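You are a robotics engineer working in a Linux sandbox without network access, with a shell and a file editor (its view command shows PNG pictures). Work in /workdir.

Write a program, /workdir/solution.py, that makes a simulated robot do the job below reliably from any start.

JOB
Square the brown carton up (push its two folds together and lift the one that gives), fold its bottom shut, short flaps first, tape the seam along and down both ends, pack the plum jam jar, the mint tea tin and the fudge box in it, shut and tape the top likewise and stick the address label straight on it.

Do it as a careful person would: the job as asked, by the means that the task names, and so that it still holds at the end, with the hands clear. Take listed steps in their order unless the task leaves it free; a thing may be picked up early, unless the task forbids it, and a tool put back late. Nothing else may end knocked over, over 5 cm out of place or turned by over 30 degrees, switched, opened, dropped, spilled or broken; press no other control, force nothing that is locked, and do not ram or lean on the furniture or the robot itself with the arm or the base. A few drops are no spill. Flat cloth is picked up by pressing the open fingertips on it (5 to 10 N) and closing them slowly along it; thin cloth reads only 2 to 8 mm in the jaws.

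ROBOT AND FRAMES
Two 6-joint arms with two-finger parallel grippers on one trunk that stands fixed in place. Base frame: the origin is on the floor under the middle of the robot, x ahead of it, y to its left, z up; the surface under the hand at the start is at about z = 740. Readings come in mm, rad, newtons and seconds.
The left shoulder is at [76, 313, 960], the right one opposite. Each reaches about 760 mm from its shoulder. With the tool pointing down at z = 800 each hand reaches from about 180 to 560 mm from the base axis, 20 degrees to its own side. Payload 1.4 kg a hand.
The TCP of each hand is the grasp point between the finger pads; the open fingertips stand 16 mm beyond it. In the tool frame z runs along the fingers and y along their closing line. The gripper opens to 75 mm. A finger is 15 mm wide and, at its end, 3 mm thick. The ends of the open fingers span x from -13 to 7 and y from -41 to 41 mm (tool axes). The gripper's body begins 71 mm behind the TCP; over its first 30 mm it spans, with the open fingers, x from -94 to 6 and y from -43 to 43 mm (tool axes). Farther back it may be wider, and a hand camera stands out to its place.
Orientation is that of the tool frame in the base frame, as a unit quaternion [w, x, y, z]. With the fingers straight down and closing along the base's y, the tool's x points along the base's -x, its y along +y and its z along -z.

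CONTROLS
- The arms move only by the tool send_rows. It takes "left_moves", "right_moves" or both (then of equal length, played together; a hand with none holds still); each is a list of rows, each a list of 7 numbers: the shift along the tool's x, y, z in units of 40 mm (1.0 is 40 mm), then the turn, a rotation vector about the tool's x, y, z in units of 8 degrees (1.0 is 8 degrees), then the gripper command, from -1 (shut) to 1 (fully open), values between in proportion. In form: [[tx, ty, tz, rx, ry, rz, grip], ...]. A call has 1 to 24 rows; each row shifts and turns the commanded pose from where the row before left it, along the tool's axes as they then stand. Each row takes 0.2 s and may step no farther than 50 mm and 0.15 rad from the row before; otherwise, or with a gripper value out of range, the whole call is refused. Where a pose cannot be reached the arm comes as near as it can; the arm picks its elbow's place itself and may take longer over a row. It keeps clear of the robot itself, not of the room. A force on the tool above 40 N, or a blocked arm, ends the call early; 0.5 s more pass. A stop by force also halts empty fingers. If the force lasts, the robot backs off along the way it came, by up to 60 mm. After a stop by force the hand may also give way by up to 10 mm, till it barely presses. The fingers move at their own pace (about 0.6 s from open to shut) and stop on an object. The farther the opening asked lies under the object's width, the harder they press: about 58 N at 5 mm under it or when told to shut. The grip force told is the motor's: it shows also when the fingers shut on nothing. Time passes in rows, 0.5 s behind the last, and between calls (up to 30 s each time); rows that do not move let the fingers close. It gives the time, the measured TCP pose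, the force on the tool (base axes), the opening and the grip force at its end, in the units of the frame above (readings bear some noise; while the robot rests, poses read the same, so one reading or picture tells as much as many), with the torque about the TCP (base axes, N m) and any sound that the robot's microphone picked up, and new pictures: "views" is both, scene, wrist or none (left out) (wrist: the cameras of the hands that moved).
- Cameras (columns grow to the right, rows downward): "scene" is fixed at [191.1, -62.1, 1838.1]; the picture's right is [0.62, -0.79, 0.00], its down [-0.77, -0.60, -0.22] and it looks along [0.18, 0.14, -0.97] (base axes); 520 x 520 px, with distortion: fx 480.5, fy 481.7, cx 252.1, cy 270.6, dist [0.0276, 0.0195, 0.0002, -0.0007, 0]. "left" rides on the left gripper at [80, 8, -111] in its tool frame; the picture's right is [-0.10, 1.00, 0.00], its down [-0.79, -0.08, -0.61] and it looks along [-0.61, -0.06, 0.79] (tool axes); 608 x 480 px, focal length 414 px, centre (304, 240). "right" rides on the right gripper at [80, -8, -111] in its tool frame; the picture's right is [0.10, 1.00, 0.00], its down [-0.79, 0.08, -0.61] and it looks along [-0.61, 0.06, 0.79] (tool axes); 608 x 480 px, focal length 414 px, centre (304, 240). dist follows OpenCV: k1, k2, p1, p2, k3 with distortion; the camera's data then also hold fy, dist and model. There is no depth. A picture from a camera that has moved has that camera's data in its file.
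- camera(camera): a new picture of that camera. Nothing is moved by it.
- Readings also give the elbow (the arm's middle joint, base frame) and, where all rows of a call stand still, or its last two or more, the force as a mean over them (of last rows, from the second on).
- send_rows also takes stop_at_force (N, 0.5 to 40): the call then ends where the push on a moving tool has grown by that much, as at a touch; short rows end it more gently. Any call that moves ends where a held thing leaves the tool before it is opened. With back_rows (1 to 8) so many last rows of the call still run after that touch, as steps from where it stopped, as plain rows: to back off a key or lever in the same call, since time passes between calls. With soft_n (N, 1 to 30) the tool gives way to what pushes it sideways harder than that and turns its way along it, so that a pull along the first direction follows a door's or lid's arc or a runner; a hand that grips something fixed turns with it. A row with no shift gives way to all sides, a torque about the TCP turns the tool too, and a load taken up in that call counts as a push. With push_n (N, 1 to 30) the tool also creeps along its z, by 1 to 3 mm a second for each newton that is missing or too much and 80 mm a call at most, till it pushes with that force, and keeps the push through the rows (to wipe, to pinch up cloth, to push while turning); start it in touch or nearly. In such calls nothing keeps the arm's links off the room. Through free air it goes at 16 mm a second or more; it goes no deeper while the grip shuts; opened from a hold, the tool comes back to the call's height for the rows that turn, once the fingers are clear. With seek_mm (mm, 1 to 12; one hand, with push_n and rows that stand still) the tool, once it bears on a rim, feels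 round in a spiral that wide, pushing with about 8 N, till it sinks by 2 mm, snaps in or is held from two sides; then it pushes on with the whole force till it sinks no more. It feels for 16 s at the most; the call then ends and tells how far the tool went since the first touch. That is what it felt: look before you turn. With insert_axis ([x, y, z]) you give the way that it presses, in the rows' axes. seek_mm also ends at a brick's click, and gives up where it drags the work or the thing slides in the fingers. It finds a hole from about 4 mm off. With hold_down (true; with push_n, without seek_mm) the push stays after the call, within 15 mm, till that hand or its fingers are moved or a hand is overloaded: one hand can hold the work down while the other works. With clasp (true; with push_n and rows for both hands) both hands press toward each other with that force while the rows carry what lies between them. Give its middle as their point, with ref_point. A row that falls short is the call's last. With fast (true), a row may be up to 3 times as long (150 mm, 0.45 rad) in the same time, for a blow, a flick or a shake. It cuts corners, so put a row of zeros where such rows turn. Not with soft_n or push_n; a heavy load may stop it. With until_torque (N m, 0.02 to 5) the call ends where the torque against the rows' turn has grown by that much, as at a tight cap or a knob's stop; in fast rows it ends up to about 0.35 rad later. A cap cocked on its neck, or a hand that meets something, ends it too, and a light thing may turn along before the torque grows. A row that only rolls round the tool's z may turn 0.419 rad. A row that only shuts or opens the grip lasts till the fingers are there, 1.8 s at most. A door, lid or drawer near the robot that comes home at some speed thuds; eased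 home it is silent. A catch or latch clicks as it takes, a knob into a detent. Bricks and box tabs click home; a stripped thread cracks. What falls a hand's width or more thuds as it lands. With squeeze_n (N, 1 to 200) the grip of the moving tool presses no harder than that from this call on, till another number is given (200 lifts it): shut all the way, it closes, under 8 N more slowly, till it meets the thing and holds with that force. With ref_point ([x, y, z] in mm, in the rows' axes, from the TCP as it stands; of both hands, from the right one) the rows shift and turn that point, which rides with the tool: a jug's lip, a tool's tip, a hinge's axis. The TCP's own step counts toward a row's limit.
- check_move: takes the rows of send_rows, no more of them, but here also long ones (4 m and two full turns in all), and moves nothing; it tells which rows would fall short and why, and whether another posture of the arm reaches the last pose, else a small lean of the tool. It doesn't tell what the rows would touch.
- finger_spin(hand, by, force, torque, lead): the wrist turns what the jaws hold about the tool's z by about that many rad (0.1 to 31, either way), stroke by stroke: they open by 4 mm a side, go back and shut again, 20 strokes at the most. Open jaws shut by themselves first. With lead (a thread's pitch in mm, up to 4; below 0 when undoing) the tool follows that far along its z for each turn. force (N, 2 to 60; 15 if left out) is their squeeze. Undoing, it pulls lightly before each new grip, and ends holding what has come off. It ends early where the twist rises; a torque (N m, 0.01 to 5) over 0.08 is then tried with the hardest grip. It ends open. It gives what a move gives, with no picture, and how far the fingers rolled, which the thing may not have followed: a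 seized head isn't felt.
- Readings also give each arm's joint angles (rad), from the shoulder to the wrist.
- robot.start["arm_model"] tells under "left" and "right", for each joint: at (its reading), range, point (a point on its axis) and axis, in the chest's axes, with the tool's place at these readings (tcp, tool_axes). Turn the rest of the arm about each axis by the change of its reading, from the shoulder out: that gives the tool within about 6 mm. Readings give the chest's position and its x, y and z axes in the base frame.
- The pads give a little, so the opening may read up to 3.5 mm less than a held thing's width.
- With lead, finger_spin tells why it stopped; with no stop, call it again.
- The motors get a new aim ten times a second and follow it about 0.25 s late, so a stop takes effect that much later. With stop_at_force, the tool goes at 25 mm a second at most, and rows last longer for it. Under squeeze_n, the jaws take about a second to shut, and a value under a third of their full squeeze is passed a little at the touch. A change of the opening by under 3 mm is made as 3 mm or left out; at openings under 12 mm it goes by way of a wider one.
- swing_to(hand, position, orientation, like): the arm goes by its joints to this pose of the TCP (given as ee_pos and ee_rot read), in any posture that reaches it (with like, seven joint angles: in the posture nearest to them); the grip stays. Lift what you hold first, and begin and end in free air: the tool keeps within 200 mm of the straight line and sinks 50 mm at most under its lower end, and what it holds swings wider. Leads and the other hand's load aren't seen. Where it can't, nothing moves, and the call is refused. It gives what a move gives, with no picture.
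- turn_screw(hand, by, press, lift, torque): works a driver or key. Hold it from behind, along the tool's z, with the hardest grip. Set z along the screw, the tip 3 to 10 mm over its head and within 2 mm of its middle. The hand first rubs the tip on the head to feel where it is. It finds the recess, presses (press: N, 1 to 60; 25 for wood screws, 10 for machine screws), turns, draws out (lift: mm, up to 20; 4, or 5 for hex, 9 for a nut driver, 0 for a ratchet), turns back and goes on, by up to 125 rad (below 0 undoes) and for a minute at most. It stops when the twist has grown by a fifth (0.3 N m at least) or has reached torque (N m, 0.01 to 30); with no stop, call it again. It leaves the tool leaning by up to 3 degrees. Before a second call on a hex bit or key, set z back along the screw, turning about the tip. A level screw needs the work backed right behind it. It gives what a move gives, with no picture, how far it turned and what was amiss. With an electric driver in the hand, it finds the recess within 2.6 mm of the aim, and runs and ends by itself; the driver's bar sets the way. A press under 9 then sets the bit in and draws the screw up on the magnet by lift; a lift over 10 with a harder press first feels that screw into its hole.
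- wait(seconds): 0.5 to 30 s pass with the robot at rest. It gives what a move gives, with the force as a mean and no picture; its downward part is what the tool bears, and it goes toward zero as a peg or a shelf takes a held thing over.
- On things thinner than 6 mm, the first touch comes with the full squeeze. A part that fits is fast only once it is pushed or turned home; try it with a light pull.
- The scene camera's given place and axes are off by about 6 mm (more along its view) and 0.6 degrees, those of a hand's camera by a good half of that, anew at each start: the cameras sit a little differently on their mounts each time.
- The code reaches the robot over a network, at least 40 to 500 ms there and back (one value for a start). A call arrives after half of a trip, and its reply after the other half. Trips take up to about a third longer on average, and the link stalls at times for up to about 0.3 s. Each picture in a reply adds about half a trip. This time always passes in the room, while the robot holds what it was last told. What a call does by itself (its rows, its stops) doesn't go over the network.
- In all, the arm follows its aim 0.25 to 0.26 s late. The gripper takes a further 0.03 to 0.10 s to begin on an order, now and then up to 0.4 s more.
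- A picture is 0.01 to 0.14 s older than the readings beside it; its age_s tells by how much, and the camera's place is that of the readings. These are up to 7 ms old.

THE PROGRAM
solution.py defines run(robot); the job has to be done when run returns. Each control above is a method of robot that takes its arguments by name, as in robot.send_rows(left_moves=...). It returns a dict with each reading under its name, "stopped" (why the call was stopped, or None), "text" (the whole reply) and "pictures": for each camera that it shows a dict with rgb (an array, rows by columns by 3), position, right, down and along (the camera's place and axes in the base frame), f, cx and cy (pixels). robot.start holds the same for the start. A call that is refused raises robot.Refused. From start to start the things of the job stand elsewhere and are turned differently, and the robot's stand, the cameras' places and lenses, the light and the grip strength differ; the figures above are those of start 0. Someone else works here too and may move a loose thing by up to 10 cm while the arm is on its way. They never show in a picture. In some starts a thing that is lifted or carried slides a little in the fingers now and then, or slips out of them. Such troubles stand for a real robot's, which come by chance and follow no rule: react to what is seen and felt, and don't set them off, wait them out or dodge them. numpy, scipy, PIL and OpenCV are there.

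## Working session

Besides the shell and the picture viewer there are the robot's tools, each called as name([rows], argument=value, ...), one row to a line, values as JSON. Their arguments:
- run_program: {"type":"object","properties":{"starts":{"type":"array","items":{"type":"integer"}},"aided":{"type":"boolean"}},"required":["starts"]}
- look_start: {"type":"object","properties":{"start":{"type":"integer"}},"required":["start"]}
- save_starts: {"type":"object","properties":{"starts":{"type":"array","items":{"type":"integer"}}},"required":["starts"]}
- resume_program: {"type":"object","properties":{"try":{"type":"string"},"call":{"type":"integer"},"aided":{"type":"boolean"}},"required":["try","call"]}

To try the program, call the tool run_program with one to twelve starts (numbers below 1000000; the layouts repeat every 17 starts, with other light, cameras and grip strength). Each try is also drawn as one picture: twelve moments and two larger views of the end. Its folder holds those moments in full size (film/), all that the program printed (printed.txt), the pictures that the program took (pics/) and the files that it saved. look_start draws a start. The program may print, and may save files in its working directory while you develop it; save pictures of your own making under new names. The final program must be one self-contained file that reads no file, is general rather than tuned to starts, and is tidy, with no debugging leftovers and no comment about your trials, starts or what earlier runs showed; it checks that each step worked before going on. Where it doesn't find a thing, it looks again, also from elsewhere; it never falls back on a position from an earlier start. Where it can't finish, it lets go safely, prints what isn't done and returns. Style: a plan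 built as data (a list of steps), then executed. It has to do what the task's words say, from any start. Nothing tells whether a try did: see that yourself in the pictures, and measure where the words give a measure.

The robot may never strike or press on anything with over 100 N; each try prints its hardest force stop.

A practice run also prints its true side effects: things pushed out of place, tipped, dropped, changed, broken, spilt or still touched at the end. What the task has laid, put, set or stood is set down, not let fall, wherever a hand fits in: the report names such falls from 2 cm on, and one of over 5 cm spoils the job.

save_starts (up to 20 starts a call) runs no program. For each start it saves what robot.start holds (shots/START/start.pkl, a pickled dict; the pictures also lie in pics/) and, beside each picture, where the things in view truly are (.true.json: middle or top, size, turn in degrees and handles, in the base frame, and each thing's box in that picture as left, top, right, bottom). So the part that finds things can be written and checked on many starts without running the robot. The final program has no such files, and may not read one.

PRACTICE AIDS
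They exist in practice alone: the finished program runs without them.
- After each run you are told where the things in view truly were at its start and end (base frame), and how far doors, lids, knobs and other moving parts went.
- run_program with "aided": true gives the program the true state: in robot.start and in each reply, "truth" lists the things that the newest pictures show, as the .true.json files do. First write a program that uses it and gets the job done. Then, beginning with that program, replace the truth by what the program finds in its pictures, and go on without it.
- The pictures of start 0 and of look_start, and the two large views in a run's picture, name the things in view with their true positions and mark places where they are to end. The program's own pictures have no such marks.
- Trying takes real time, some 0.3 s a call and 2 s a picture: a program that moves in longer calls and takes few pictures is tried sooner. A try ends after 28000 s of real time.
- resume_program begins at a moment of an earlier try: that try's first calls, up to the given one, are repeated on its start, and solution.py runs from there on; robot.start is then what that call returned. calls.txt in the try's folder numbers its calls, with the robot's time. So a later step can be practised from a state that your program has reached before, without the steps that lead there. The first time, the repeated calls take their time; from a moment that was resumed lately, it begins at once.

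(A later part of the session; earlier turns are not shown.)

run_program(starts=[232,234,249,251], aided=true)

```text
start 232: the program ran to its end; ended at 295 s after 133 calls; force stops 0; side effects: none; picture: runs/109_start232/film.png
truly, at the start (base frame, mm): brown carton middle [261.0, -185.0, 742.0], turned -111.0 degrees; plum jam jar middle [564.0, -176.0, 778.0], turned 98.0 degrees; brown carton inside top [219.0, -169.0, 818.0], turned -111.0 degrees; mint tea tin middle [550.0, -72.0, 779.0], turned 98.0 degrees; fudge box middle [641.0, -110.0, 764.0], turned 100.0 degrees; address label middle [87.0, -529.0, 815.0], turned -142.0 degrees; brown carton back top flap middle [290.0, -357.0, 751.0], turned to 0.0 degrees (shut 90.0, open 0.0); brown carton back wall middle [207.0, -324.0, 751.0], turned to 178.0 degrees (shut 90.0, open 0.0); brown carton back bottom flap middle [124.0, -292.0, 751.0], turned to 0.0 degrees (shut 90.0, open 0.0); brown carton front top flap middle [344.0, -217.0, 742.0], turned to 0.0 degrees (shut 90.0, open 0.0); brown carton left top flap middle [353.0, -183.0, 748.0], turned to 0.0 degrees (shut 90.0, open 0.0); carton leaflet middle [398.0, -612.0, 873.0], turned -143.0 degrees; brown carton left wall middle [274.0, -152.0, 748.0], turned to 2.0 degrees (shut 90.0, open 0.0); label feeder middle [103.0, -549.0, 777.0], turned -142.0 degrees; brown carton front bottom flap middle [178.0, -153.0, 742.0], turned to 0.0 degrees (shut 90.0, open 0.0); brown carton left bottom flap middle [194.0, -121.0, 748.0], turned to 0.0 degrees (shut 90.0, open 0.0)
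truly, at the end (base frame, mm): brown carton middle [261.0, -185.0, 742.0], turned -111.0 degrees; plum jam jar middle [564.0, -176.0, 778.0], turned 98.0 degrees; brown carton inside top [219.0, -169.0, 818.0], turned -111.0 degrees; mint tea tin middle [550.0, -72.0, 779.0], turned 98.0 degrees; fudge box middle [641.0, -110.0, 764.0], turned 100.0 degrees; address label middle [87.0, -529.0, 815.0], turned -142.0 degrees; brown carton back top flap middle [290.0, -357.0, 751.0], turned to 0.0 degrees (shut 90.0, open 0.0); brown carton back wall middle [207.0, -324.0, 751.0], turned to 178.0 degrees (shut 90.0, open 0.0); brown carton front top flap middle [344.0, -217.0, 742.0], turned to 0.0 degrees (shut 90.0, open 0.0); brown carton back bottom flap middle [124.0, -292.0, 751.0], turned to 0.0 degrees (shut 90.0, open 0.0); brown carton left top flap middle [353.0, -183.0, 748.0], turned to 0.0 degrees (shut 90.0, open 0.0); carton leaflet middle [398.0, -612.0, 873.0], turned -143.0 degrees; brown carton left wall middle [274.0, -152.0, 748.0], turned to 2.0 degrees (shut 90.0, open 0.0); brown carton front bottom flap middle [178.0, -153.0, 742.0], turned to 0.0 degrees (shut 90.0, open 0.0); label feeder middle [103.0, -549.0, 777.0], turned -142.0 degrees; brown carton left bottom flap middle [194.0, -121.0, 748.0], turned to 0.0 degrees (shut 90.0, open 0.0)
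truly, parts that move: brown carton back top flap turns from 90 (shut) to 0 (open) degrees: 0 at the start, 0 to 0 on the way, 0 at the end; brown carton back wall turns from 90 (shut) to 0 (open) degrees: 178 at the start, 178 to 178 on the way, 178 at the end; brown carton back bottom flap turns from 90 (shut) to 0 (open) degrees: 0 at the start, 0 to 0 on the way, 0 at the end; brown carton front top flap turns from 90 (shut) to 0 (open) degrees: 0 at the start, 0 to 0 on the way, 0 at the end; brown carton left top flap turns from 90 (shut) to 0 (open) degrees: 0 at the start, 0 to 0 on the way, 0 at the end; brown carton left wall turns from 90 (shut) to 0 (open) degrees: 2 at the start, 2 to 2 on the way, 2 at the end; brown carton front bottom flap turns from 90 (shut) to 0 (open) degrees: 0 at the start, 0 to 0 on the way, 0 at the end; brown carton left bottom flap turns from 90 (shut) to 0 (open) degrees: 0 at the start, 0 to 0 on the way, 0 at the end

start 234: the program ran to its end; ended at 2259 s after 1002 calls; force stops 0; side effects: none; picture: runs/109_start234/film.png
truly, at the start (base frame, mm): brown carton middle [246.0, -187.0, 742.0], turned -131.0 degrees; plum jam jar middle [533.0, -53.0, 778.0], turned -49.0 degrees; brown carton inside top [212.0, -157.0, 818.0], turned -131.0 degrees; mint tea tin middle [601.0, -132.0, 779.0], turned -49.0 degrees; fudge box middle [505.0, -150.0, 764.0], turned -47.0 degrees; address label middle [59.0, -560.0, 815.0], turned -135.0 degrees; brown carton back top flap middle [213.0, -358.0, 751.0], turned to 0.0 degrees (shut 90.0, open 0.0); brown carton front top flap middle [312.0, -245.0, 742.0], turned to 0.0 degrees (shut 90.0, open 0.0); brown carton left top flap middle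 [333.0, -216.0, 748.0], turned to 0.0 degrees (shut 90.0, open 0.0); brown carton back wall middle [147.0, -299.0, 751.0], turned to 178.0 degrees (shut 90.0, open 0.0); carton leaflet middle [424.0, -623.0, 873.0], turned -130.0 degrees; brown carton left wall middle [269.0, -160.0, 748.0], turned to 2.0 degrees (shut 90.0, open 0.0); brown carton back bottom flap middle [80.0, -240.0, 751.0], turned to 0.0 degrees (shut 90.0, open 0.0); brown carton front bottom flap middle [179.0, -128.0, 742.0], turned to 0.0 degrees (shut 90.0, open 0.0); label feeder middle [77.0, -579.0, 777.0], turned -135.0 degrees; brown carton left bottom flap middle [205.0, -104.0, 748.0], turned to 0.0 degrees (shut 90.0, open 0.0)
truly, at the end (base frame, mm): brown carton middle [332.0, -188.0, 792.0], turned -7.0 degrees; address label middle [326.0, -279.0, 845.0], turned -7.0 degrees; brown carton left top flap middle [250.0, -255.0, 839.0], turned to 89.9 degrees (shut 90.0, open 0.0); brown carton back top flap middle [319.0, -303.0, 843.0], turned to 90.2 degrees (shut 90.0, open 0.0); brown carton front top flap middle [328.0, -226.0, 843.0], turned to 90.1 degrees (shut 90.0, open 0.0); brown carton left wall middle [212.0, -250.0, 792.0], turned to 89.5 degrees (shut 90.0, open 0.0); brown carton back wall middle [314.0, -341.0, 792.0], turned to 90.5 degrees (shut 90.0, open 0.0); brown carton right top flap middle [396.0, -274.0, 839.0], turned to 89.9 degrees (shut 90.0, open 0.0); brown carton right wall middle [434.0, -279.0, 792.0], turned to 89.5 degrees (shut 90.0, open 0.0); label feeder middle [77.0, -579.0, 777.0], turned -135.0 degrees; gift tray middle [550.0, -141.0, 746.0], turned -52.0 degrees; carton leaflet middle [424.0, -623.0, 873.0], turned -130.0 degrees
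truly, parts that move: brown carton back top flap turns from 90 (shut) to 0 (open) degrees: 0 at the start, -3.2 to 90.3 on the way, 90.2 at the end; brown carton front top flap turns from 90 (shut) to 0 (open) degrees: 0 at the start, -0.4 to 90.3 on the way, 90.1 at the end; brown carton left top flap turns from 90 (shut) to 0 (open) degrees: 0 at the start, 0 to 162.7 on the way, 89.9 at the end; brown carton back wall turns from 90 (shut) to 0 (open) degrees: 178 at the start, 45 to 178 on the way, 90.5 at the end; brown carton left wall turns from 90 (shut) to 0 (open) degrees: 2 at the start, 2 to 135 on the way, 89.5 at the end; brown carton back bottom flap turns from 90 (shut) to 0 (open) degrees: 0 at the start, -12.3 to 90.3 on the way, 90 at the end; brown carton front bottom flap turns from 90 (shut) to 0 (open) degrees: 0 at the start, 0 to 90.3 on the way, 90.3 at the end; brown carton left bottom flap turns from 90 (shut) to 0 (open) degrees: 0 at the start, 0 to 109.1 on the way, 89.7 at the end

start 249: the program ran to its end; ended at 1832 s after 841 calls; force stops 0; side effects: none; picture: runs/109_start249/film.png
truly, at the start (base frame, mm): brown carton middle [261.0, -185.0, 742.0], turned -111.0 degrees; plum jam jar middle [564.0, -176.0, 778.0], turned 98.0 degrees; brown carton inside top [219.0, -169.0, 818.0], turned -111.0 degrees; mint tea tin middle [550.0, -72.0, 779.0], turned 98.0 degrees; fudge box middle [641.0, -110.0, 764.0], turned 100.0 degrees; address label middle [87.0, -529.0, 815.0], turned -142.0 degrees; brown carton back wall middle [207.0, -324.0, 751.0], turned to 178.0 degrees (shut 90.0, open 0.0); brown carton back top flap middle [290.0, -357.0, 751.0], turned to 0.0 degrees (shut 90.0,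 open 0.0); brown carton front top flap middle [344.0, -217.0, 742.0], turned to 0.0 degrees (shut 90.0, open 0.0); brown carton back bottom flap middle [124.0, -292.0, 751.0], turned to 0.0 degrees (shut 90.0, open 0.0); brown carton left wall middle [274.0, -152.0, 748.0], turned to 2.0 degrees (shut 90.0, open 0.0); brown carton left top flap middle [353.0, -183.0, 748.0], turned to 0.0 degrees (shut 90.0, open 0.0); brown carton front bottom flap middle [178.0, -153.0, 742.0], turned to 0.0 degrees (shut 90.0, open 0.0); brown carton left bottom flap middle [194.0, -121.0, 748.0], turned to 0.0 degrees (shut 90.0, open 0.0); label feeder middle [103.0, -549.0, 777.0], turned -142.0 degrees; carton leaflet middle [398.0, -612.0, 873.0], turned -143.0 degrees
truly, at the end (base frame, mm): brown carton middle [413.0, -68.0, 792.0], turned -54.0 degrees; address label middle [345.0, -116.0, 845.0], turned -53.0 degrees; brown carton back top flap middle [320.0, -136.0, 843.0], turned to 90.2 degrees (shut 90.0, open 0.0); brown carton right top flap middle [395.0, -173.0, 839.0], turned to 89.9 degrees (shut 90.0, open 0.0); brown carton back wall middle [289.0, -159.0, 792.0], turned to 89.8 degrees (shut 90.0, open 0.0); brown carton left top flap middle [307.0, -54.0, 839.0], turned to 89.9 degrees (shut 90.0, open 0.0); brown carton front top flap middle [382.0, -91.0, 843.0], turned to 90.2 degrees (shut 90.0, open 0.0); brown carton left wall middle [285.0, -24.0, 792.0], turned to 90.2 degrees (shut 90.0, open 0.0); brown carton right wall middle [418.0, -203.0, 792.0], turned to 90.2 degrees (shut 90.0, open 0.0); brown carton front bottom flap middle [382.0, -91.0, 742.0], turned to 90.0 degrees (shut 90.0, open 0.0); gift tray middle [599.0, -134.0, 746.0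], turned 99.0 degrees
truly, parts that move: brown carton back wall turns from 90 (shut) to 0 (open) degrees: 178 at the start, 45 to 178 on the way, 89.8 at the end; brown carton back top flap turns from 90 (shut) to 0 (open) degrees: 0 at the start, -6.5 to 90.3 on the way, 90.2 at the end; brown carton front top flap turns from 90 (shut) to 0 (open) degrees: 0 at the start, -1.3 to 90.3 on the way, 90.2 at the end; brown carton back bottom flap turns from 90 (shut) to 0 (open) degrees: 0 at the start, -10.8 to 90.3 on the way, 90 at the end; brown carton left wall turns from 90 (shut) to 0 (open) degrees: 2 at the start, 2 to 135 on the way, 90.2 at the end; brown carton left top flap turns from 90 (shut) to 0 (open) degrees: 0 at the start, 0 to 153.8 on the way, 89.9 at the end; brown carton front bottom flap turns from 90 (shut) to 0 (open) degrees: 0 at the start, 0 to 90.3 on the way, 90 at the end; brown carton left bottom flap turns from 90 (shut) to 0 (open) degrees: 0 at the start, 0 to 96.9 on the way, 89.7 at the end

start 251: the program ran to its end; ended at 879 s after 366 calls; force stops 0; side effects: pk tray was pushed out of place; picture: runs/109_start251/film.png
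truly, at the start (base frame, mm): brown carton middle [246.0, -187.0, 742.0], turned -131.0 degrees; plum jam jar middle [533.0, -53.0, 778.0], turned -49.0 degrees; brown carton inside top [212.0, -157.0, 818.0], turned -131.0 degrees; mint tea tin middle [601.0, -132.0, 779.0], turned -49.0 degrees; fudge box middle [505.0, -150.0, 764.0], turned -47.0 degrees; address label middle [59.0, -560.0, 815.0], turned -135.0 degrees; brown carton back top flap middle [213.0, -358.0, 751.0], turned to 0.0 degrees (shut 90.0, open 0.0); brown carton front top flap middle [312.0, -245.0, 742.0], turned to 0.0 degrees (shut 90.0, open 0.0); brown carton back wall middle [147.0, -299.0, 751.0], turned to 178.0 degrees (shut 90.0, open 0.0); carton leaflet middle [424.0, -623.0, 873.0], turned -130.0 degrees; brown carton left top flap middle [333.0, -216.0, 748.0], turned to 0.0 degrees (shut 90.0, open 0.0); brown carton left wall middle [269.0, -160.0, 748.0], turned to 2.0 degrees (shut 90.0, open 0.0); label feeder middle [77.0, -579.0, 777.0], turned -135.0 degrees; brown carton back bottom flap middle [80.0, -240.0, 751.0], turned to 0.0 degrees (shut 90.0, open 0.0); brown carton front bottom flap middle [179.0, -128.0, 742.0], turned to 0.0 degrees (shut 90.0, open 0.0); brown carton left bottom flap middle [205.0, -104.0, 748.0], turned to 0.0 degrees (shut 90.0, open 0.0)
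truly, at the end (base frame, mm): brown carton middle [500.0, -78.0, 866.0], turned 144.0 degrees; plum jam jar middle [644.0, -254.0, 778.0], turned -45.0 degrees; brown carton inside top [455.0, -141.0, 911.0], turned 144.0 degrees; mint tea tin middle [718.0, -329.0, 779.0], turned -45.0 degrees; fudge box middle [622.0, -353.0, 764.0], turned -43.0 degrees; address label middle [59.0, -560.0, 815.0], turned -135.0 degrees; brown carton right bottom flap middle [392.0, -97.0, 913.0], turned to 90.0 degrees (shut 90.0, open 0.0); brown carton right wall middle [362.0, -74.0, 866.0], turned to 87.4 degrees (shut 90.0, open 0.0); brown carton back bottom flap middle [428.0, -168.0, 917.0], turned to 90.2 degrees (shut 90.0, open 0.0); brown carton back wall middle [405.0, -199.0, 866.0], turned to 92.6 degrees (shut 90.0, open 0.0); brown carton front bottom flap middle [478.0, -109.0, 917.0], turned to 90.2 degrees (shut 90.0, open 0.0); brown carton right top flap middle [362.0, -73.0, 782.0], turned to -0.1 degrees (shut 90.0, open 0.0); brown carton back top flap middle [406.0, -199.0, 778.0], turned to 1.2 degrees (shut 90.0, open 0.0); brown carton left wall middle [544.0, -204.0, 866.0], turned to 87.4 degrees (shut 90.0, open 0.0); brown carton front top flap middle [499.0, -79.0, 778.0], turned to 1.8 degrees (shut 90.0, open 0.0); brown carton left top flap middle [544.0, -204.0, 782.0], turned to 0.0 degrees (shut 90.0, open 0.0)
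truly, parts that move: brown carton back top flap turns from 90 (shut) to 0 (open) degrees: 0 at the start, -1.2 to 4.1 on the way, 1.2 at the end; brown carton front top flap turns from 90 (shut) to 0 (open) degrees: 0 at the start, -0.4 to 5 on the way, 1.8 at the end; brown carton back wall turns from 90 (shut) to 0 (open) degrees: 178 at the start, 45 to 178 on the way, 92.6 at the end; brown carton left top flap turns from 90 (shut) to 0 (open) degrees: 0 at the start, 0 to 0 on the way, 0 at the end; brown carton left wall turns from 90 (shut) to 0 (open) degrees: 2 at the start, 2 to 135 on the way, 87.4 at the end; brown carton back bottom flap turns from 90 (shut) to 0 (open) degrees: 0 at the start, -12.5 to 90.3 on the way, 90.2 at the end; brown carton front bottom flap turns from 90 (shut) to 0 (open) degrees: 0 at the start, 0 to 90.3 on the way, 90.2 at the end; brown carton left bottom flap turns from 90 (shut) to 0 (open) degrees: 0 at the start, 0 to 109.9 on the way, 89.9 at the end
```

```bash
cd /workdir; cat /tmp/sim.txt | cut -c1-220; cat tools/t; tools/t 109 | cut -c1-200
```

```text
L0/0 ok 66s 
L1/0 ok 81s 28:brace tr-2 m0.67
L2/0 ok 116s 
L3/0 ok 66s 28:brace tr2 m0.70
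L4/0 ok 78s 28:brace tr-3 m0.69
L5/0 ok 65s 28:brace tr0 m0.72
L6/0 ok 67s 
L7/0 ok 80s 
L8/0 ok 82s 28:brace tr1 m0.73
L9/0 ok 86s 28:brace tr2 m0.69; 28:brace tr-4 m0.68
L10/0 ok 91s 10:fold_flap tr50 m-0.03
L12/0 ok 84s 
L14/0 ok 69s 28:brace tr-2 m0.70
L15/0 ok 71s 28:brace tr0 m0.57
L16/0 ok 63s 28:brace tr2 m0.72
#!/bin/bash
# troubles of a run, short
cd /workdir; for d in runs/$(printf %03d $1)_*${2:-}; do echo "## ${d#*start} (L$((${d#*start}%17))) $(tail -1 $d/out.txt | cut -c1-70)"; awk '/^-- /{s=$2} /trouble|Error|STOP|NOTE|does not show/{l=$0; sub(/trouble as I [^:]*:/,"",l); sub(/stopped in row/,"",l); l=substr(l,1,95); if(l!=p && l!~/held thing left/ || s>17 && s!=22 && l!=p) print s":"l; p=l}' $d/out.txt | tr -s ' '; done
## 232 (L11) LEFT OFF make room for the work no room or reach for the hands
2: no room or reach for the hands
## 234 (L13) DONE
14: NOTE 344 heard: snap
28: NOTE 725 heard: snap
28: the strip did not run in one piece
28: NOTE 797 heard: snap
## 249 (L11) DONE
14: NOTE 357 heard: snap
23: STOP 579 5 (left hand): the held thing left the tool; the commanded pose is now the measured
28: NOTE 703 heard: snap
## 251 (L13) 
14: STOP 342 20 (left hand): the arm was blocked (hand on something outside); the commanded pose
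14: NOTE 343 heard: snap
14: 20 (left hand): the arm was blocked (hand on something outside); the commanded pose is now th
14:IndexError: too many indices for array: array is 1-dimensional, but 2 were indexed
```

```bash
cd /workdir && sed -n 1,14p runs/109_start232/out.txt | cut -c1-150; echo; tail -32 runs/109_start251/out.txt | cut -c1-190; grep -n "^3[2-4][0-9] " runs/109_start251/trace.txt | cut -c1-130
```

```text
-- 0 look round
== mark 1 call 52 t 92.9 real 101
-- 1 find the things
     52 locate tray True [ 596.9 -120.2  -81.9] err [-0.1 -4.2  0.1]
     52 locate feeder True [  53.2 -492.6  -51.5] err [ 1.3 -8.5  0.5]
     52 locate gun True [-168.4 -529.2  -45.2] err [ -1.4 -12.2   0.8]
     61 [ 236 -263 746] y-90 sh2 [0 0 0 0] | err 8 1° sh-0 fl[0 0 0 0]
== mark 2 call 61 t 141.4 real 198
-- 2 make room for the work
trouble as I make room for the work: no room or reach for the hands
     72 locate tray True [ 601.  -119.2  -82.2] err [ 4.  -3.2 -0.2]
-- 2 make room for the work
trouble as I make room for the work: no room or reach for the hands
-- 2 make room for the work

-- 11 fold the bottom's first long flap
     270 [ 454 -134 866] y-34 sh88 [-4 87 46 96] | err 5 1° sh0 fl[-3 -1 -1 8]
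== mark 12 call 270 t 634.2 real 814
-- 12 fold the bottom's second long flap
     295 [ 453 -135 866] y-34 sh88 [ 46 84 51 105] | err 5 1° sh0 fl[-2 -4 -1 16]
== mark 13 call 295 t 701.6 real 899
-- 13 bring the bottom within the tape gun's reach
-- 14 tape the bottom
     305 see_near gun True [-176.2 -567.   -52.1] err [-4.2  2.  -0.1]
     gun [0. 0. 0.] err [ 1.4 -0.7  0.2]
  STOP 342 stopped in row 20 (left hand): the arm was blocked (hand on something outside); the commanded pose is now the measured one
  NOTE 343 heard: snap
trouble as I tape the bottom: stopped in row 20 (left hand): the arm was blocked (hand on something outside); the commanded pose is now the measured one
     366 [ 453 -134 866] y-35 sh88 [89 90 89 89] | err 5 1° sh0 fl[0 0 0 0]
if step.look and all(attempt(job, "look at the work", step.look) for _ in range(2)):
                     ~~~^^^^^^^^^^^^^^^^^^^^^^^^^^^^^^^^^^^^^^^^^^^^^^^^^^^^^^^^^^^^^^^
  File "solution.py", line 3115, in <genexpr>
    if step.look and all(attempt(job, "look at the work", step.look) for _ in range(2)):
                         ~~~~~~~^^^^^^^^^^^^^^^^^^^^^^^^^^^^^^^^^^^^
  File "solution.py", line 3102, in attempt
    action(job)
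    ~~~~~~^^^^^
  File "solution.py", line 2725, in see_tape
    if job.carton.flaps[:4].min() > 80 and not tape_shows(job):
                                               ~~~~~~~~~~^^^^^
  File "solution.py", line 3310, in tape_shows
    r=_shows(job)
  File "solution.py", line 2719, in tape_shows
    less_blue = blues[:, 2:] - blues[:, :2] > 0.09
                ~~~~~^^^^^^^
IndexError: too many indices for array: array is 1-dimensional, but 2 were indexed

229:321 follow:741 t765 l [ 307.8 349.4 1080.8] F[ 2. -0.3 -2.3] w0
230:322 follow:741 t770 l [ 385. -94.9 1031.4] F[ 0.3 0.1 -0.5] w72
231:323 tape_seam:1975 t771 l [ 386.5 -94.3 1006.4] F[ 0.2 -0.1 0.4] w72
232:324 tape_seam:1975 t772 l [388.6 -93.7 995.7] F[-0.1 0. -0.1] w72
233:325 tape_seam:1975 t774 l [389.4 -93.1 984.7] F[ 0.1 -0.3 -0.2] w72
234:326 tape_seam:1976 t779 l [386.7 -85.8 920.2] F[ 2.5 -1.7 -12.6] w30
235:327 tape_seam:1977 t780 r [ 591.9 -201. 1074.6] F[0. 0.1 0.3] w22
236:328 tape_seam:1977 t781 r [ 588.1 -199. 1072.8] F[ 0.4 0.3 -0. ] w22
237:329 tape_seam:1977 t782 r [ 585.4 -196.5 1073.7] F[0.2 0.1 0.2] w22
238:330 brace:1972 t783 l [386.3 -86.3 920. ] F[ 2.2 -1.3 -12.9] w30
239:331 roll:1965 t788 r [ 564.5 -184. 1095.8] F[-11.5 2.1 -2. ] w22
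240:332 roll:1965 t791 r [ 573.2 -187.7 1120.8] F[-0.8 -0. 0.2] w22
241:333 brace:1972 t793 l [384. -85.6 919.3] F[ 0.2 0.2 -13.2] w30
242:334 roll:1965 t798 r [ 515.4 -147.2 1129.2] F[-0.7 0.1 -6.7] w22
243:335 roll:1965 t799 r [ 509.7 -143.8 1128.7] F[-0.3 0.4 -7.1] w22
244:336 tape_seam:1988 t802 l [387.4 -86.4 969. ] F[-0.2 0.4 0.7] w29
245:337 follow:741 t806 l [ 307.2 347.2 1079.7] F[ 0.5 -0.2 -0.8] w0
246:338 roll:1965 t812 r [ 383.8 -57.4 1113. ] F[-4.6 -1.6 -5.9] w22
247:339 roll:1965 t815 r [ 310.8 -9. 1089.9] F[-2.4 1.8 -7.1] w22
248:340 follow:741 t820 l [ 488.1 -150.6 969.1] F[-0. -1.1 -1. ] w0
249:341 tape_seam:1994 t822 l [ 486. -152.8 923.1] F[ 0.3 -0.7 -0.4] w0
250:342 brace:1972 t827 l [ 480.7 -154.7 925.4] F[ -0.4 0.3 -14.7] w0
251:343 follow:741 t833 r [ 397.8 -277.6 1238.4] F[ 6.2 1. -4. ] w22
252:344 follow:741 t839 r [ 141.8 -701.3 989.1] F[-4. 0.9 -0.9] w22
253:345 follow:741 t843 r [-114.9 -596.8 797.4] F[-7.7 8.9 12.6] w22
254:346 put_gun_down:1519 t845 r [-115.7 -597.5 772. ] F[-7.3 9.8 13.3] w22
255:347 put_gun_down:1519 t846 r [-113.8 -596.4 755.4] F[-7.5 10.1 14. ] w22
256:348 put_gun_down:1519 t847 r [-113.8 -597.6 753.7] F[-6.8 7.4 8.5] w22
257:349 leave_handle:1474 t848 r [-113.9 -597.4 752.3] F[-5.2 4.2 0.1] w22
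```

View /workdir/runs/109_start249/film.png

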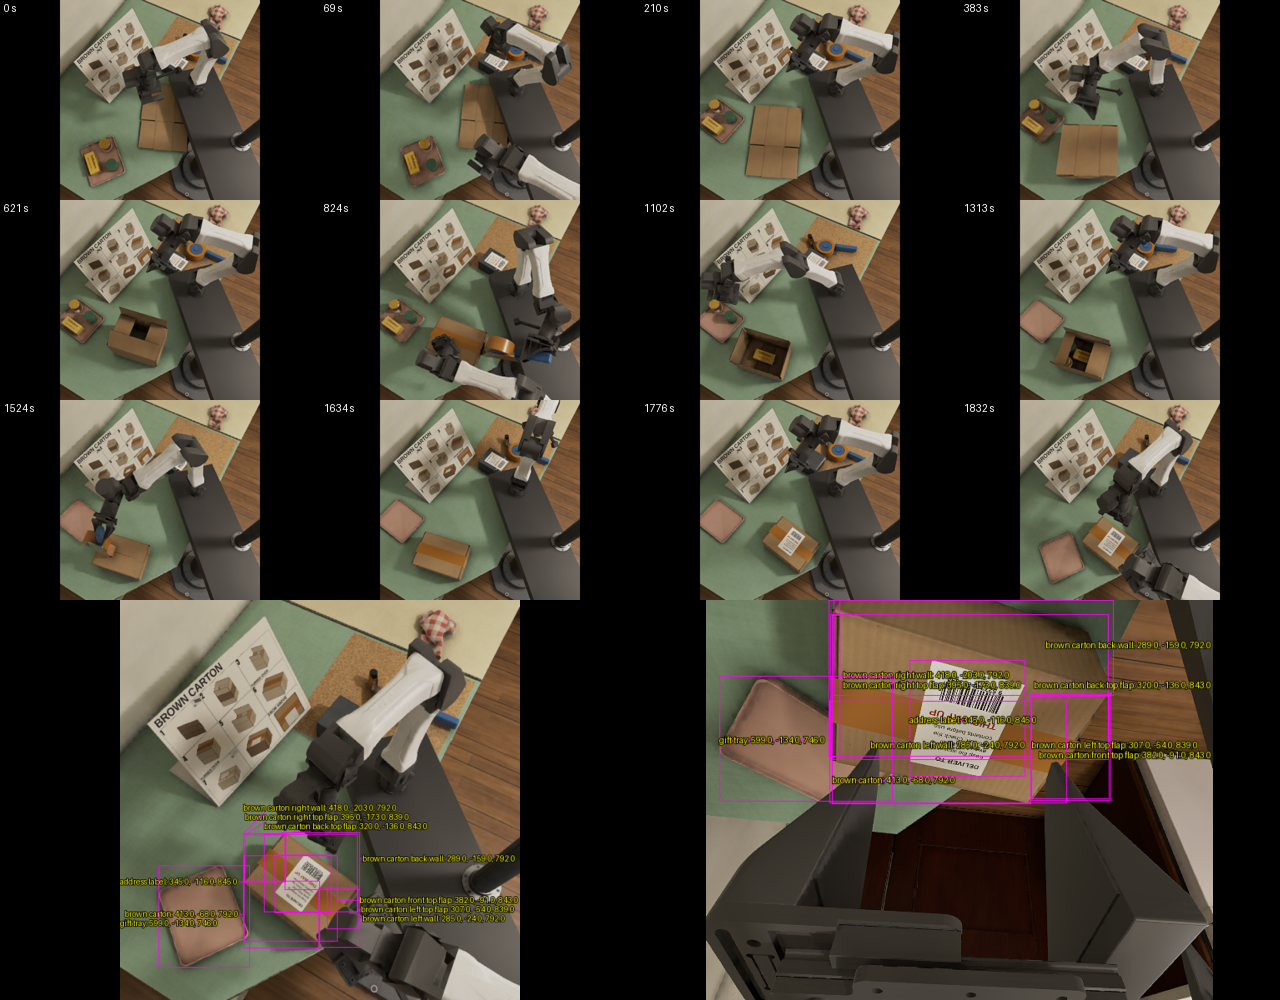

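```bash
cd /workdir && wc -l src/*.py && cat src/watch.py
```

```text
   373 src/arm.py
   203 src/body.py
   120 src/calib.py
    64 src/cam.py
    47 src/carton.py
   151 src/find.py
    94 src/fit.py
   212 src/flaps.py
   127 src/gun.py
   364 src/job.py
   231 src/kin.py
    82 src/label.py
   178 src/pack.py
    92 src/see.py
   191 src/square.py
    77 src/survey.py
   128 src/tape.py
    64 src/tray.py
   139 src/turn.py
   218 src/watch.py
  3155 total

# ---------------------------------------------------------------- watching the carton

PANEL_CORNERS = np.array([[(-a, 0, low), (-a, 0, high), (a, 0, high), (a, 0, low)] for a, low, high in
                          [*zip(WALL_LENGTH / 2 + 2, -HALF_DEPTH, HALF_DEPTH), *((a / 2 - BOARD, 0, FLAP) for a in np.tile(WALL_LENGTH, 2))]])
FLAP_ANGLES = np.arange(-30.0, 106, 3)


def brownness(view):
    """For each pixel, from -1 to 1, whether it shows board, which is redder in the shade."""
    red, blue, light = np.moveaxis(tints(view.rgb) - view.tint, -1, 0)
    shade = np.clip(-0.7 - light, 0, 1)
    off = np.hypot((red - 0.37 - 0.1 * shade) / (0.07 + 0.1 * shade), (blue + 0.15 + 0.3 * shade) / (0.09 + 0.3 * shade))
    return np.float32(np.maximum(np.tanh(2 * (1.5 - off)), likeness(view, ORANGE) * 2 - 1) * view.mask)


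class CartonFit:
    """The carton in its pictures. It keeps to the side that it stands on; free are x, y, yaw, shear and the upper flaps."""

    def __init__(self, views, expected, start=None):
        self.views, self.expected, self.given = views, expected, start or expected
        self.lies, self.open = abs(self.given.T[2, 1]) > 0.5, bool(self.given.T[2, 2] > 0.9 and expected.flaps[:4].min() < 80)
        self.start = np.r_[self.given.base() if self.lies else (*self.given.T[:2, 3], 0), self.given.shear, self.given.flaps[:4]]
        self.browns = [cv2.resize(brownness(v), None, fx=0.25, fy=0.25, interpolation=cv2.INTER_AREA) for v in views]

    def parts(self, x):
        x = np.moveaxis(x, -1, 0)
        T = lying_pose(x[:3], x[3]) if self.lies else flat(*x[:3]) @ shifted(self.given.T, -self.given.T[:3, 3] * (1, 1, 0))
        return T, x[3], np.stack(np.broadcast_arrays(*x[4:], *self.given.flaps[4:]), -1)

    def carton(self, x):
        return Carton(*self.parts(x))

    def corners(self, x, depth=BOARD):
        T, shear, flaps = self.parts(x)
        frames = T[..., None, :, :] @ panel_frames(shear, flaps)
        return (PANEL_CORNERS - depth * Y) @ np.swapaxes(frames[..., :3, :3], -1, -2) + frames[..., None, :3, 3]

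    def outline(self, x):
        outer, inner = loop(self.corners(x)), loop(self.corners(x, 0))
        return np.concatenate([e.reshape(len(x), -1, 2, 3) for e in (outer[:, :4], outer[:, 4:, :3], inner[:, 4:, :3])], 1)

    def cover(self, x, layers=None):
        """How much brown the carton covers in the pictures, less what it covers of other colours, in dm2."""
        corners, score = self.corners(x, BOARD / 2), np.zeros(len(x))
        for view, brown in zip(self.views, layers or self.browns):
            scale = (4 * norm(self.given.T[:3, 3] - view.T[:3, 3]) / view.K[0, 0] / 100) ** 2
            for n, panels in enumerate(((view.project(corners) - 1.5) * 4).astype(np.int32)):
                filled = np.zeros_like(brown)
                for panel in panels:
                    cv2.fillConvexPoly(filled, panel, 1, shift=4)
                score[n] += scale * np.vdot(filled, brown)
        return score

    def roughly(self, reach):
        """The carton by its colour alone, and how brown it shows (up to 1)."""
        spread = vec(reach, reach, reach / 3, 30 if self.lies else 3, *[25 if self.open else 1] * 4)
        rng, mean, cov = np.random.default_rng(2), self.start, np.diag(np.square(spread))
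        for n in range(12):
            x = rng.multivariate_normal(mean, cov, 150 if n else 15 * reach)
            x[0], x[:, 3] = mean, np.maximum(x[:, 3], 2)
            x[:, :2] = np.clip(x[:, :2], self.start[:2] - 2 * reach, self.start[:2] + 2 * reach)
            best = x[np.argsort(0.02 * np.sum(((x - self.start) / spread) ** 2, 1) - self.cover(x))[:20]]
            mean, cov = best.mean(0), 0.7 * np.cov(best.T) + 0.3 * cov
        return self.carton(mean), self.cover(best[:1])[0] / (self.cover(best[:1], [abs(brown) for brown in self.browns])[0] + 0.1)

    def by_edges(self, x, spread):
        dead_flat = self.lies and x[3] < 6.5
        free = np.r_[1, 1, 1, not dead_flat, [self.open] * 4]
        x = np.where(free, x, np.r_[x[:3], 2, self.expected.flaps[:4]])
        return fit_outline(self.views, self.outline, x, spread * np.maximum(free, 1e-3), lambda x: self.carton(x).shapes(), 9, 150)

    def flap_angle(self, x, k):
        """The angle at which a flap's edges show best, where they are in sight and no other edge runs along them."""
        options = np.tile(x, (len(FLAP_ANGLES), 1))
        options[:, 4 + k] = FLAP_ANGLES
        edges = loop(self.corners(options, BOARD / 2))
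        points, tangents = along_segments(edges[:, 4 + k, :3], 7)
        others = along_segments(np.delete(edges[0], 4 + k, 0).reshape(1, -1, 2, 3), 3)[0][0]
        covers = self.carton(x).shapes(but=(4 + k,))
        score = 30 * self.cover(options) - np.minimum(abs(FLAP_ANGLES - self.expected.flaps[k]), 20) / 7
        for view in self.views:
            seen = in_sight(view, points.reshape(-1, 3), covers).reshape(points.shape[:2])
            taken = cdist(view.project(points[seen]), view.project(np.vstack([others[in_sight(view, others, covers)], 9e3 * Z]))).min(1) < 2.5
            strength = edge_strength(view, points, tangents, 1.3)[seen] - 0.12
            score += np.bincount(np.nonzero(seen)[0], np.where(taken, np.minimum(strength, 0.04), strength), len(score))
        return FLAP_ANGLES[score.argmax()]

    def refined(self, x):
        for spread in (vec(5, 5, 2.5, 3, *[5] * 4), vec(2.5, 2.5, 1, 2, *[3] * 4)):
            for k in (0, 2, 1, 3) * self.open:
                x[4 + k] = self.flap_angle(x, k)
            x, score = self.by_edges(x, spread)
        return self.carton(x), score

    def closely(self):
        """The carton by its edges, and how well they show."""
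        starts = [self.start.copy(), self.by_edges(self.start, vec(7, 7, 3, 3, *[8] * 4))[0]]
        return max(map(self.refined, starts), key=lambda option: option[1])


def guesses_at(job):
    """How the carton may stand: as it was meant to, as it stood before a turn, or toppled off its end."""
    carton, guesses = job.carton, [job.carton]
    if abs(job.seen.T[2] - carton.T[2])[:3].max() > 0.5:
        guesses.append(job.seen)
    if abs(carton.T[2, 0]) > 0.5:
        place = *(carton.T[:2, 3] + 60 * carton.T[:2, 2]), bearing(carton.T[:, 2])
        guesses.append(Carton(upright(place, True), 90, np.roll(carton.flaps, 4)))
    return guesses


def see_carton(job):
    """Look at the carton from afar, then from above on both sides; it may not be as it was meant to be."""
    if job.seen is job.carton and job.seen_at == job.moves:
        return
    clear_hands(job)
    free = [hand for hand in HANDS if not job.arms[hand].holds]
    views = [job.look(camera) for camera in ("scene", *free)]
    guesses, options = guesses_at(job), []
    for reach in (30, 70):
        if not any(option[2] > 0.75 for option in options):
            options += [(guess, *CartonFit(views, guess).roughly(reach)) for guess in guesses]
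    guess, carton, _ = max(options, key=lambda option: option[2])
    job.expect(carton)
    middle = corners(carton).mean(0)
    for hand in free:
        with contextlib.suppress(Failed):
            views.append(job.look_at(hand, middle, 430, bearing(middle - arm_base(hand)) + 15 * SIDE[hand], 55))
    fits = [CartonFit(views, guess, carton).closely()]
    if fits[0][1] < 0.25:
        fits += [CartonFit(views, guess, CartonFit(views, guess).roughly(70)[0]).closely() for guess in guesses]
    carton, score = max(fits, key=lambda fit: fit[1])
    if score < 0.18:
        job.expect(guesses[0])
        raise Failed("the carton does not stand as it should")
    job.expect(carton)
    job.seen, job.seen_at, job.views = carton, job.moves, views


def tape_shows(job):
    """Whether the board is more orange on both sides of the seam, all along it, than farther out."""
    spots = apply(seam_of(job.carton), np.array([[(x, y, 0) for x in range(-90, 91, 10)] for y in (-7, 7, -52, 52)]))
    blues = np.array([view.sample(spots, np.where(view.mask, tints(view.rgb)[..., 1], np.nan), np.nan) for view in job.views
                      if unit(view.T[:3, 3] - spots[0, 9])[2] > 0.5])
    less_blue = blues[:, 2:] - blues[:, :2] > 0.09
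    return less_blue.any(0).mean(1).min() > 0.8


def see_tape(job):
    see_carton(job)
    if job.carton.flaps[:4].min() > 80 and not tape_shows(job):
        job.strip_laid = False
        job.expect(folded(job.carton, {0: HALF_SHUT, 2: HALF_SHUT}))
        see_carton(job)


# ---------------------------------------------------------------- watching what is held

GUN_PLATE = np.array([(59, 43, -29), (163, 43, -29), (242, -27, -29), (236, -35, -29), (189, -26, -29), (59, -13, -29)], float)


def look_at_held(job, hand, point, yaws):
    """The other hand's pictures of what a hand holds."""
    views = []
    for yaw in yaws:
        with contextlib.suppress(Failed):
            views.append(job.look_at(OTHER[hand], point, 290, yaw, 25))
    job.park(OTHER[hand])
    return views


def fit_held(job, views, frames, spread, edges, solid):
    """How a held thing has slid or swung between the pads; frames places it for such moves."""
    x, score = fit_outline(views, lambda x: carried(frames(x), edges), 0 * spread, spread,
                           lambda x: [*job.things["carton"], *solid(frames(x))], 16, 300)
    return x * (score > 0.15)


def gun_edges(eyes):
    drums = ((54.5, ROLL), (12, ROLLER))
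    rims = [loop(circle(radius, z, 24) + centre) for radius, centre in drums for z in (-25, 25)]
    return np.vstack([*rims, loop(circle(37.6, 25, 24) + ROLL), loop(GUN_PLATE), *(sides(radius, -25, 25, eyes, centre) for radius, centre in drums)])


def gun_solids(G):
    return [Cylinder(G @ pose(ROLL), (109, 109, 50)), Box(G @ pose(5 * X), (108, 23, 28)),
            Box(G @ pose((112, 13, -27.5)), (105, 54, 2)), Box(G @ pose((185, -8, -27.5), rz(-25)), (90, 25, 2))]


def see_gun_in_hand(job):
    """The gun can slide along its handle and swing sideways; whatever else the fit finds is the camera's error."""
    def moved(x):
        return pose(x[..., :3] + GUN_GRIPPED, from_rotvec(x[..., 3:])) @ pose(-GUN_GRIPPED)

    arm = job.arms["right"]
    G = arm.pose @ GUN_AS_TAKEN
    views = look_at_held(job, "right", apply(G, ROLL + 30 * X), (-70, -25))
    edges = gun_edges(apply(inv(G), np.reshape([view.T[:3, 3] for view in views], (-1, 3))))
    slip = moved(fit_held(job, views, lambda x: G @ moved(x), vec(6, 3, 3, 1.2, 6, 1.2), edges, gun_solids) * (1, 0, 0, 0, 1, 0))
    astray = norm(apply(slip, ROLLER) - ROLLER)
    job.gun_in_hand = GUN_AS_TAKEN @ slip if astray > 6 else GUN_AS_TAKEN
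    arm.load = placed(job.gun_in_hand, GUN_BALLS)
    if astray > 22:
        raise Failed("the gun has swung round in the fingers")


def see_goods_in_hand(job, hand, goods):
    def frames(x):
        return T @ pose(x[..., :3], ry(x[..., 3])) @ held

    arm, kind = job.arms[hand], KINDS[goods.name]
    T, held = arm.pose, inv(goods.grasp)
    F = T @ held
    views = [job.look(hand), *look_at_held(job, hand, apply(F, goods.size[2] / 2 * Z), [bearing(F[:, 0]) - 80 * SIDE[hand]])]
    edges = kind.outline(apply(inv(F), [view.T[:3, 3] for view in views]))
    held = inv(T) @ frames(fit_held(job, views, frames, vec(8, 2, 7, 4), edges, kind.shapes))
    goods.grasp, arm.load = inv(held), placed(held, goods.balls())
```

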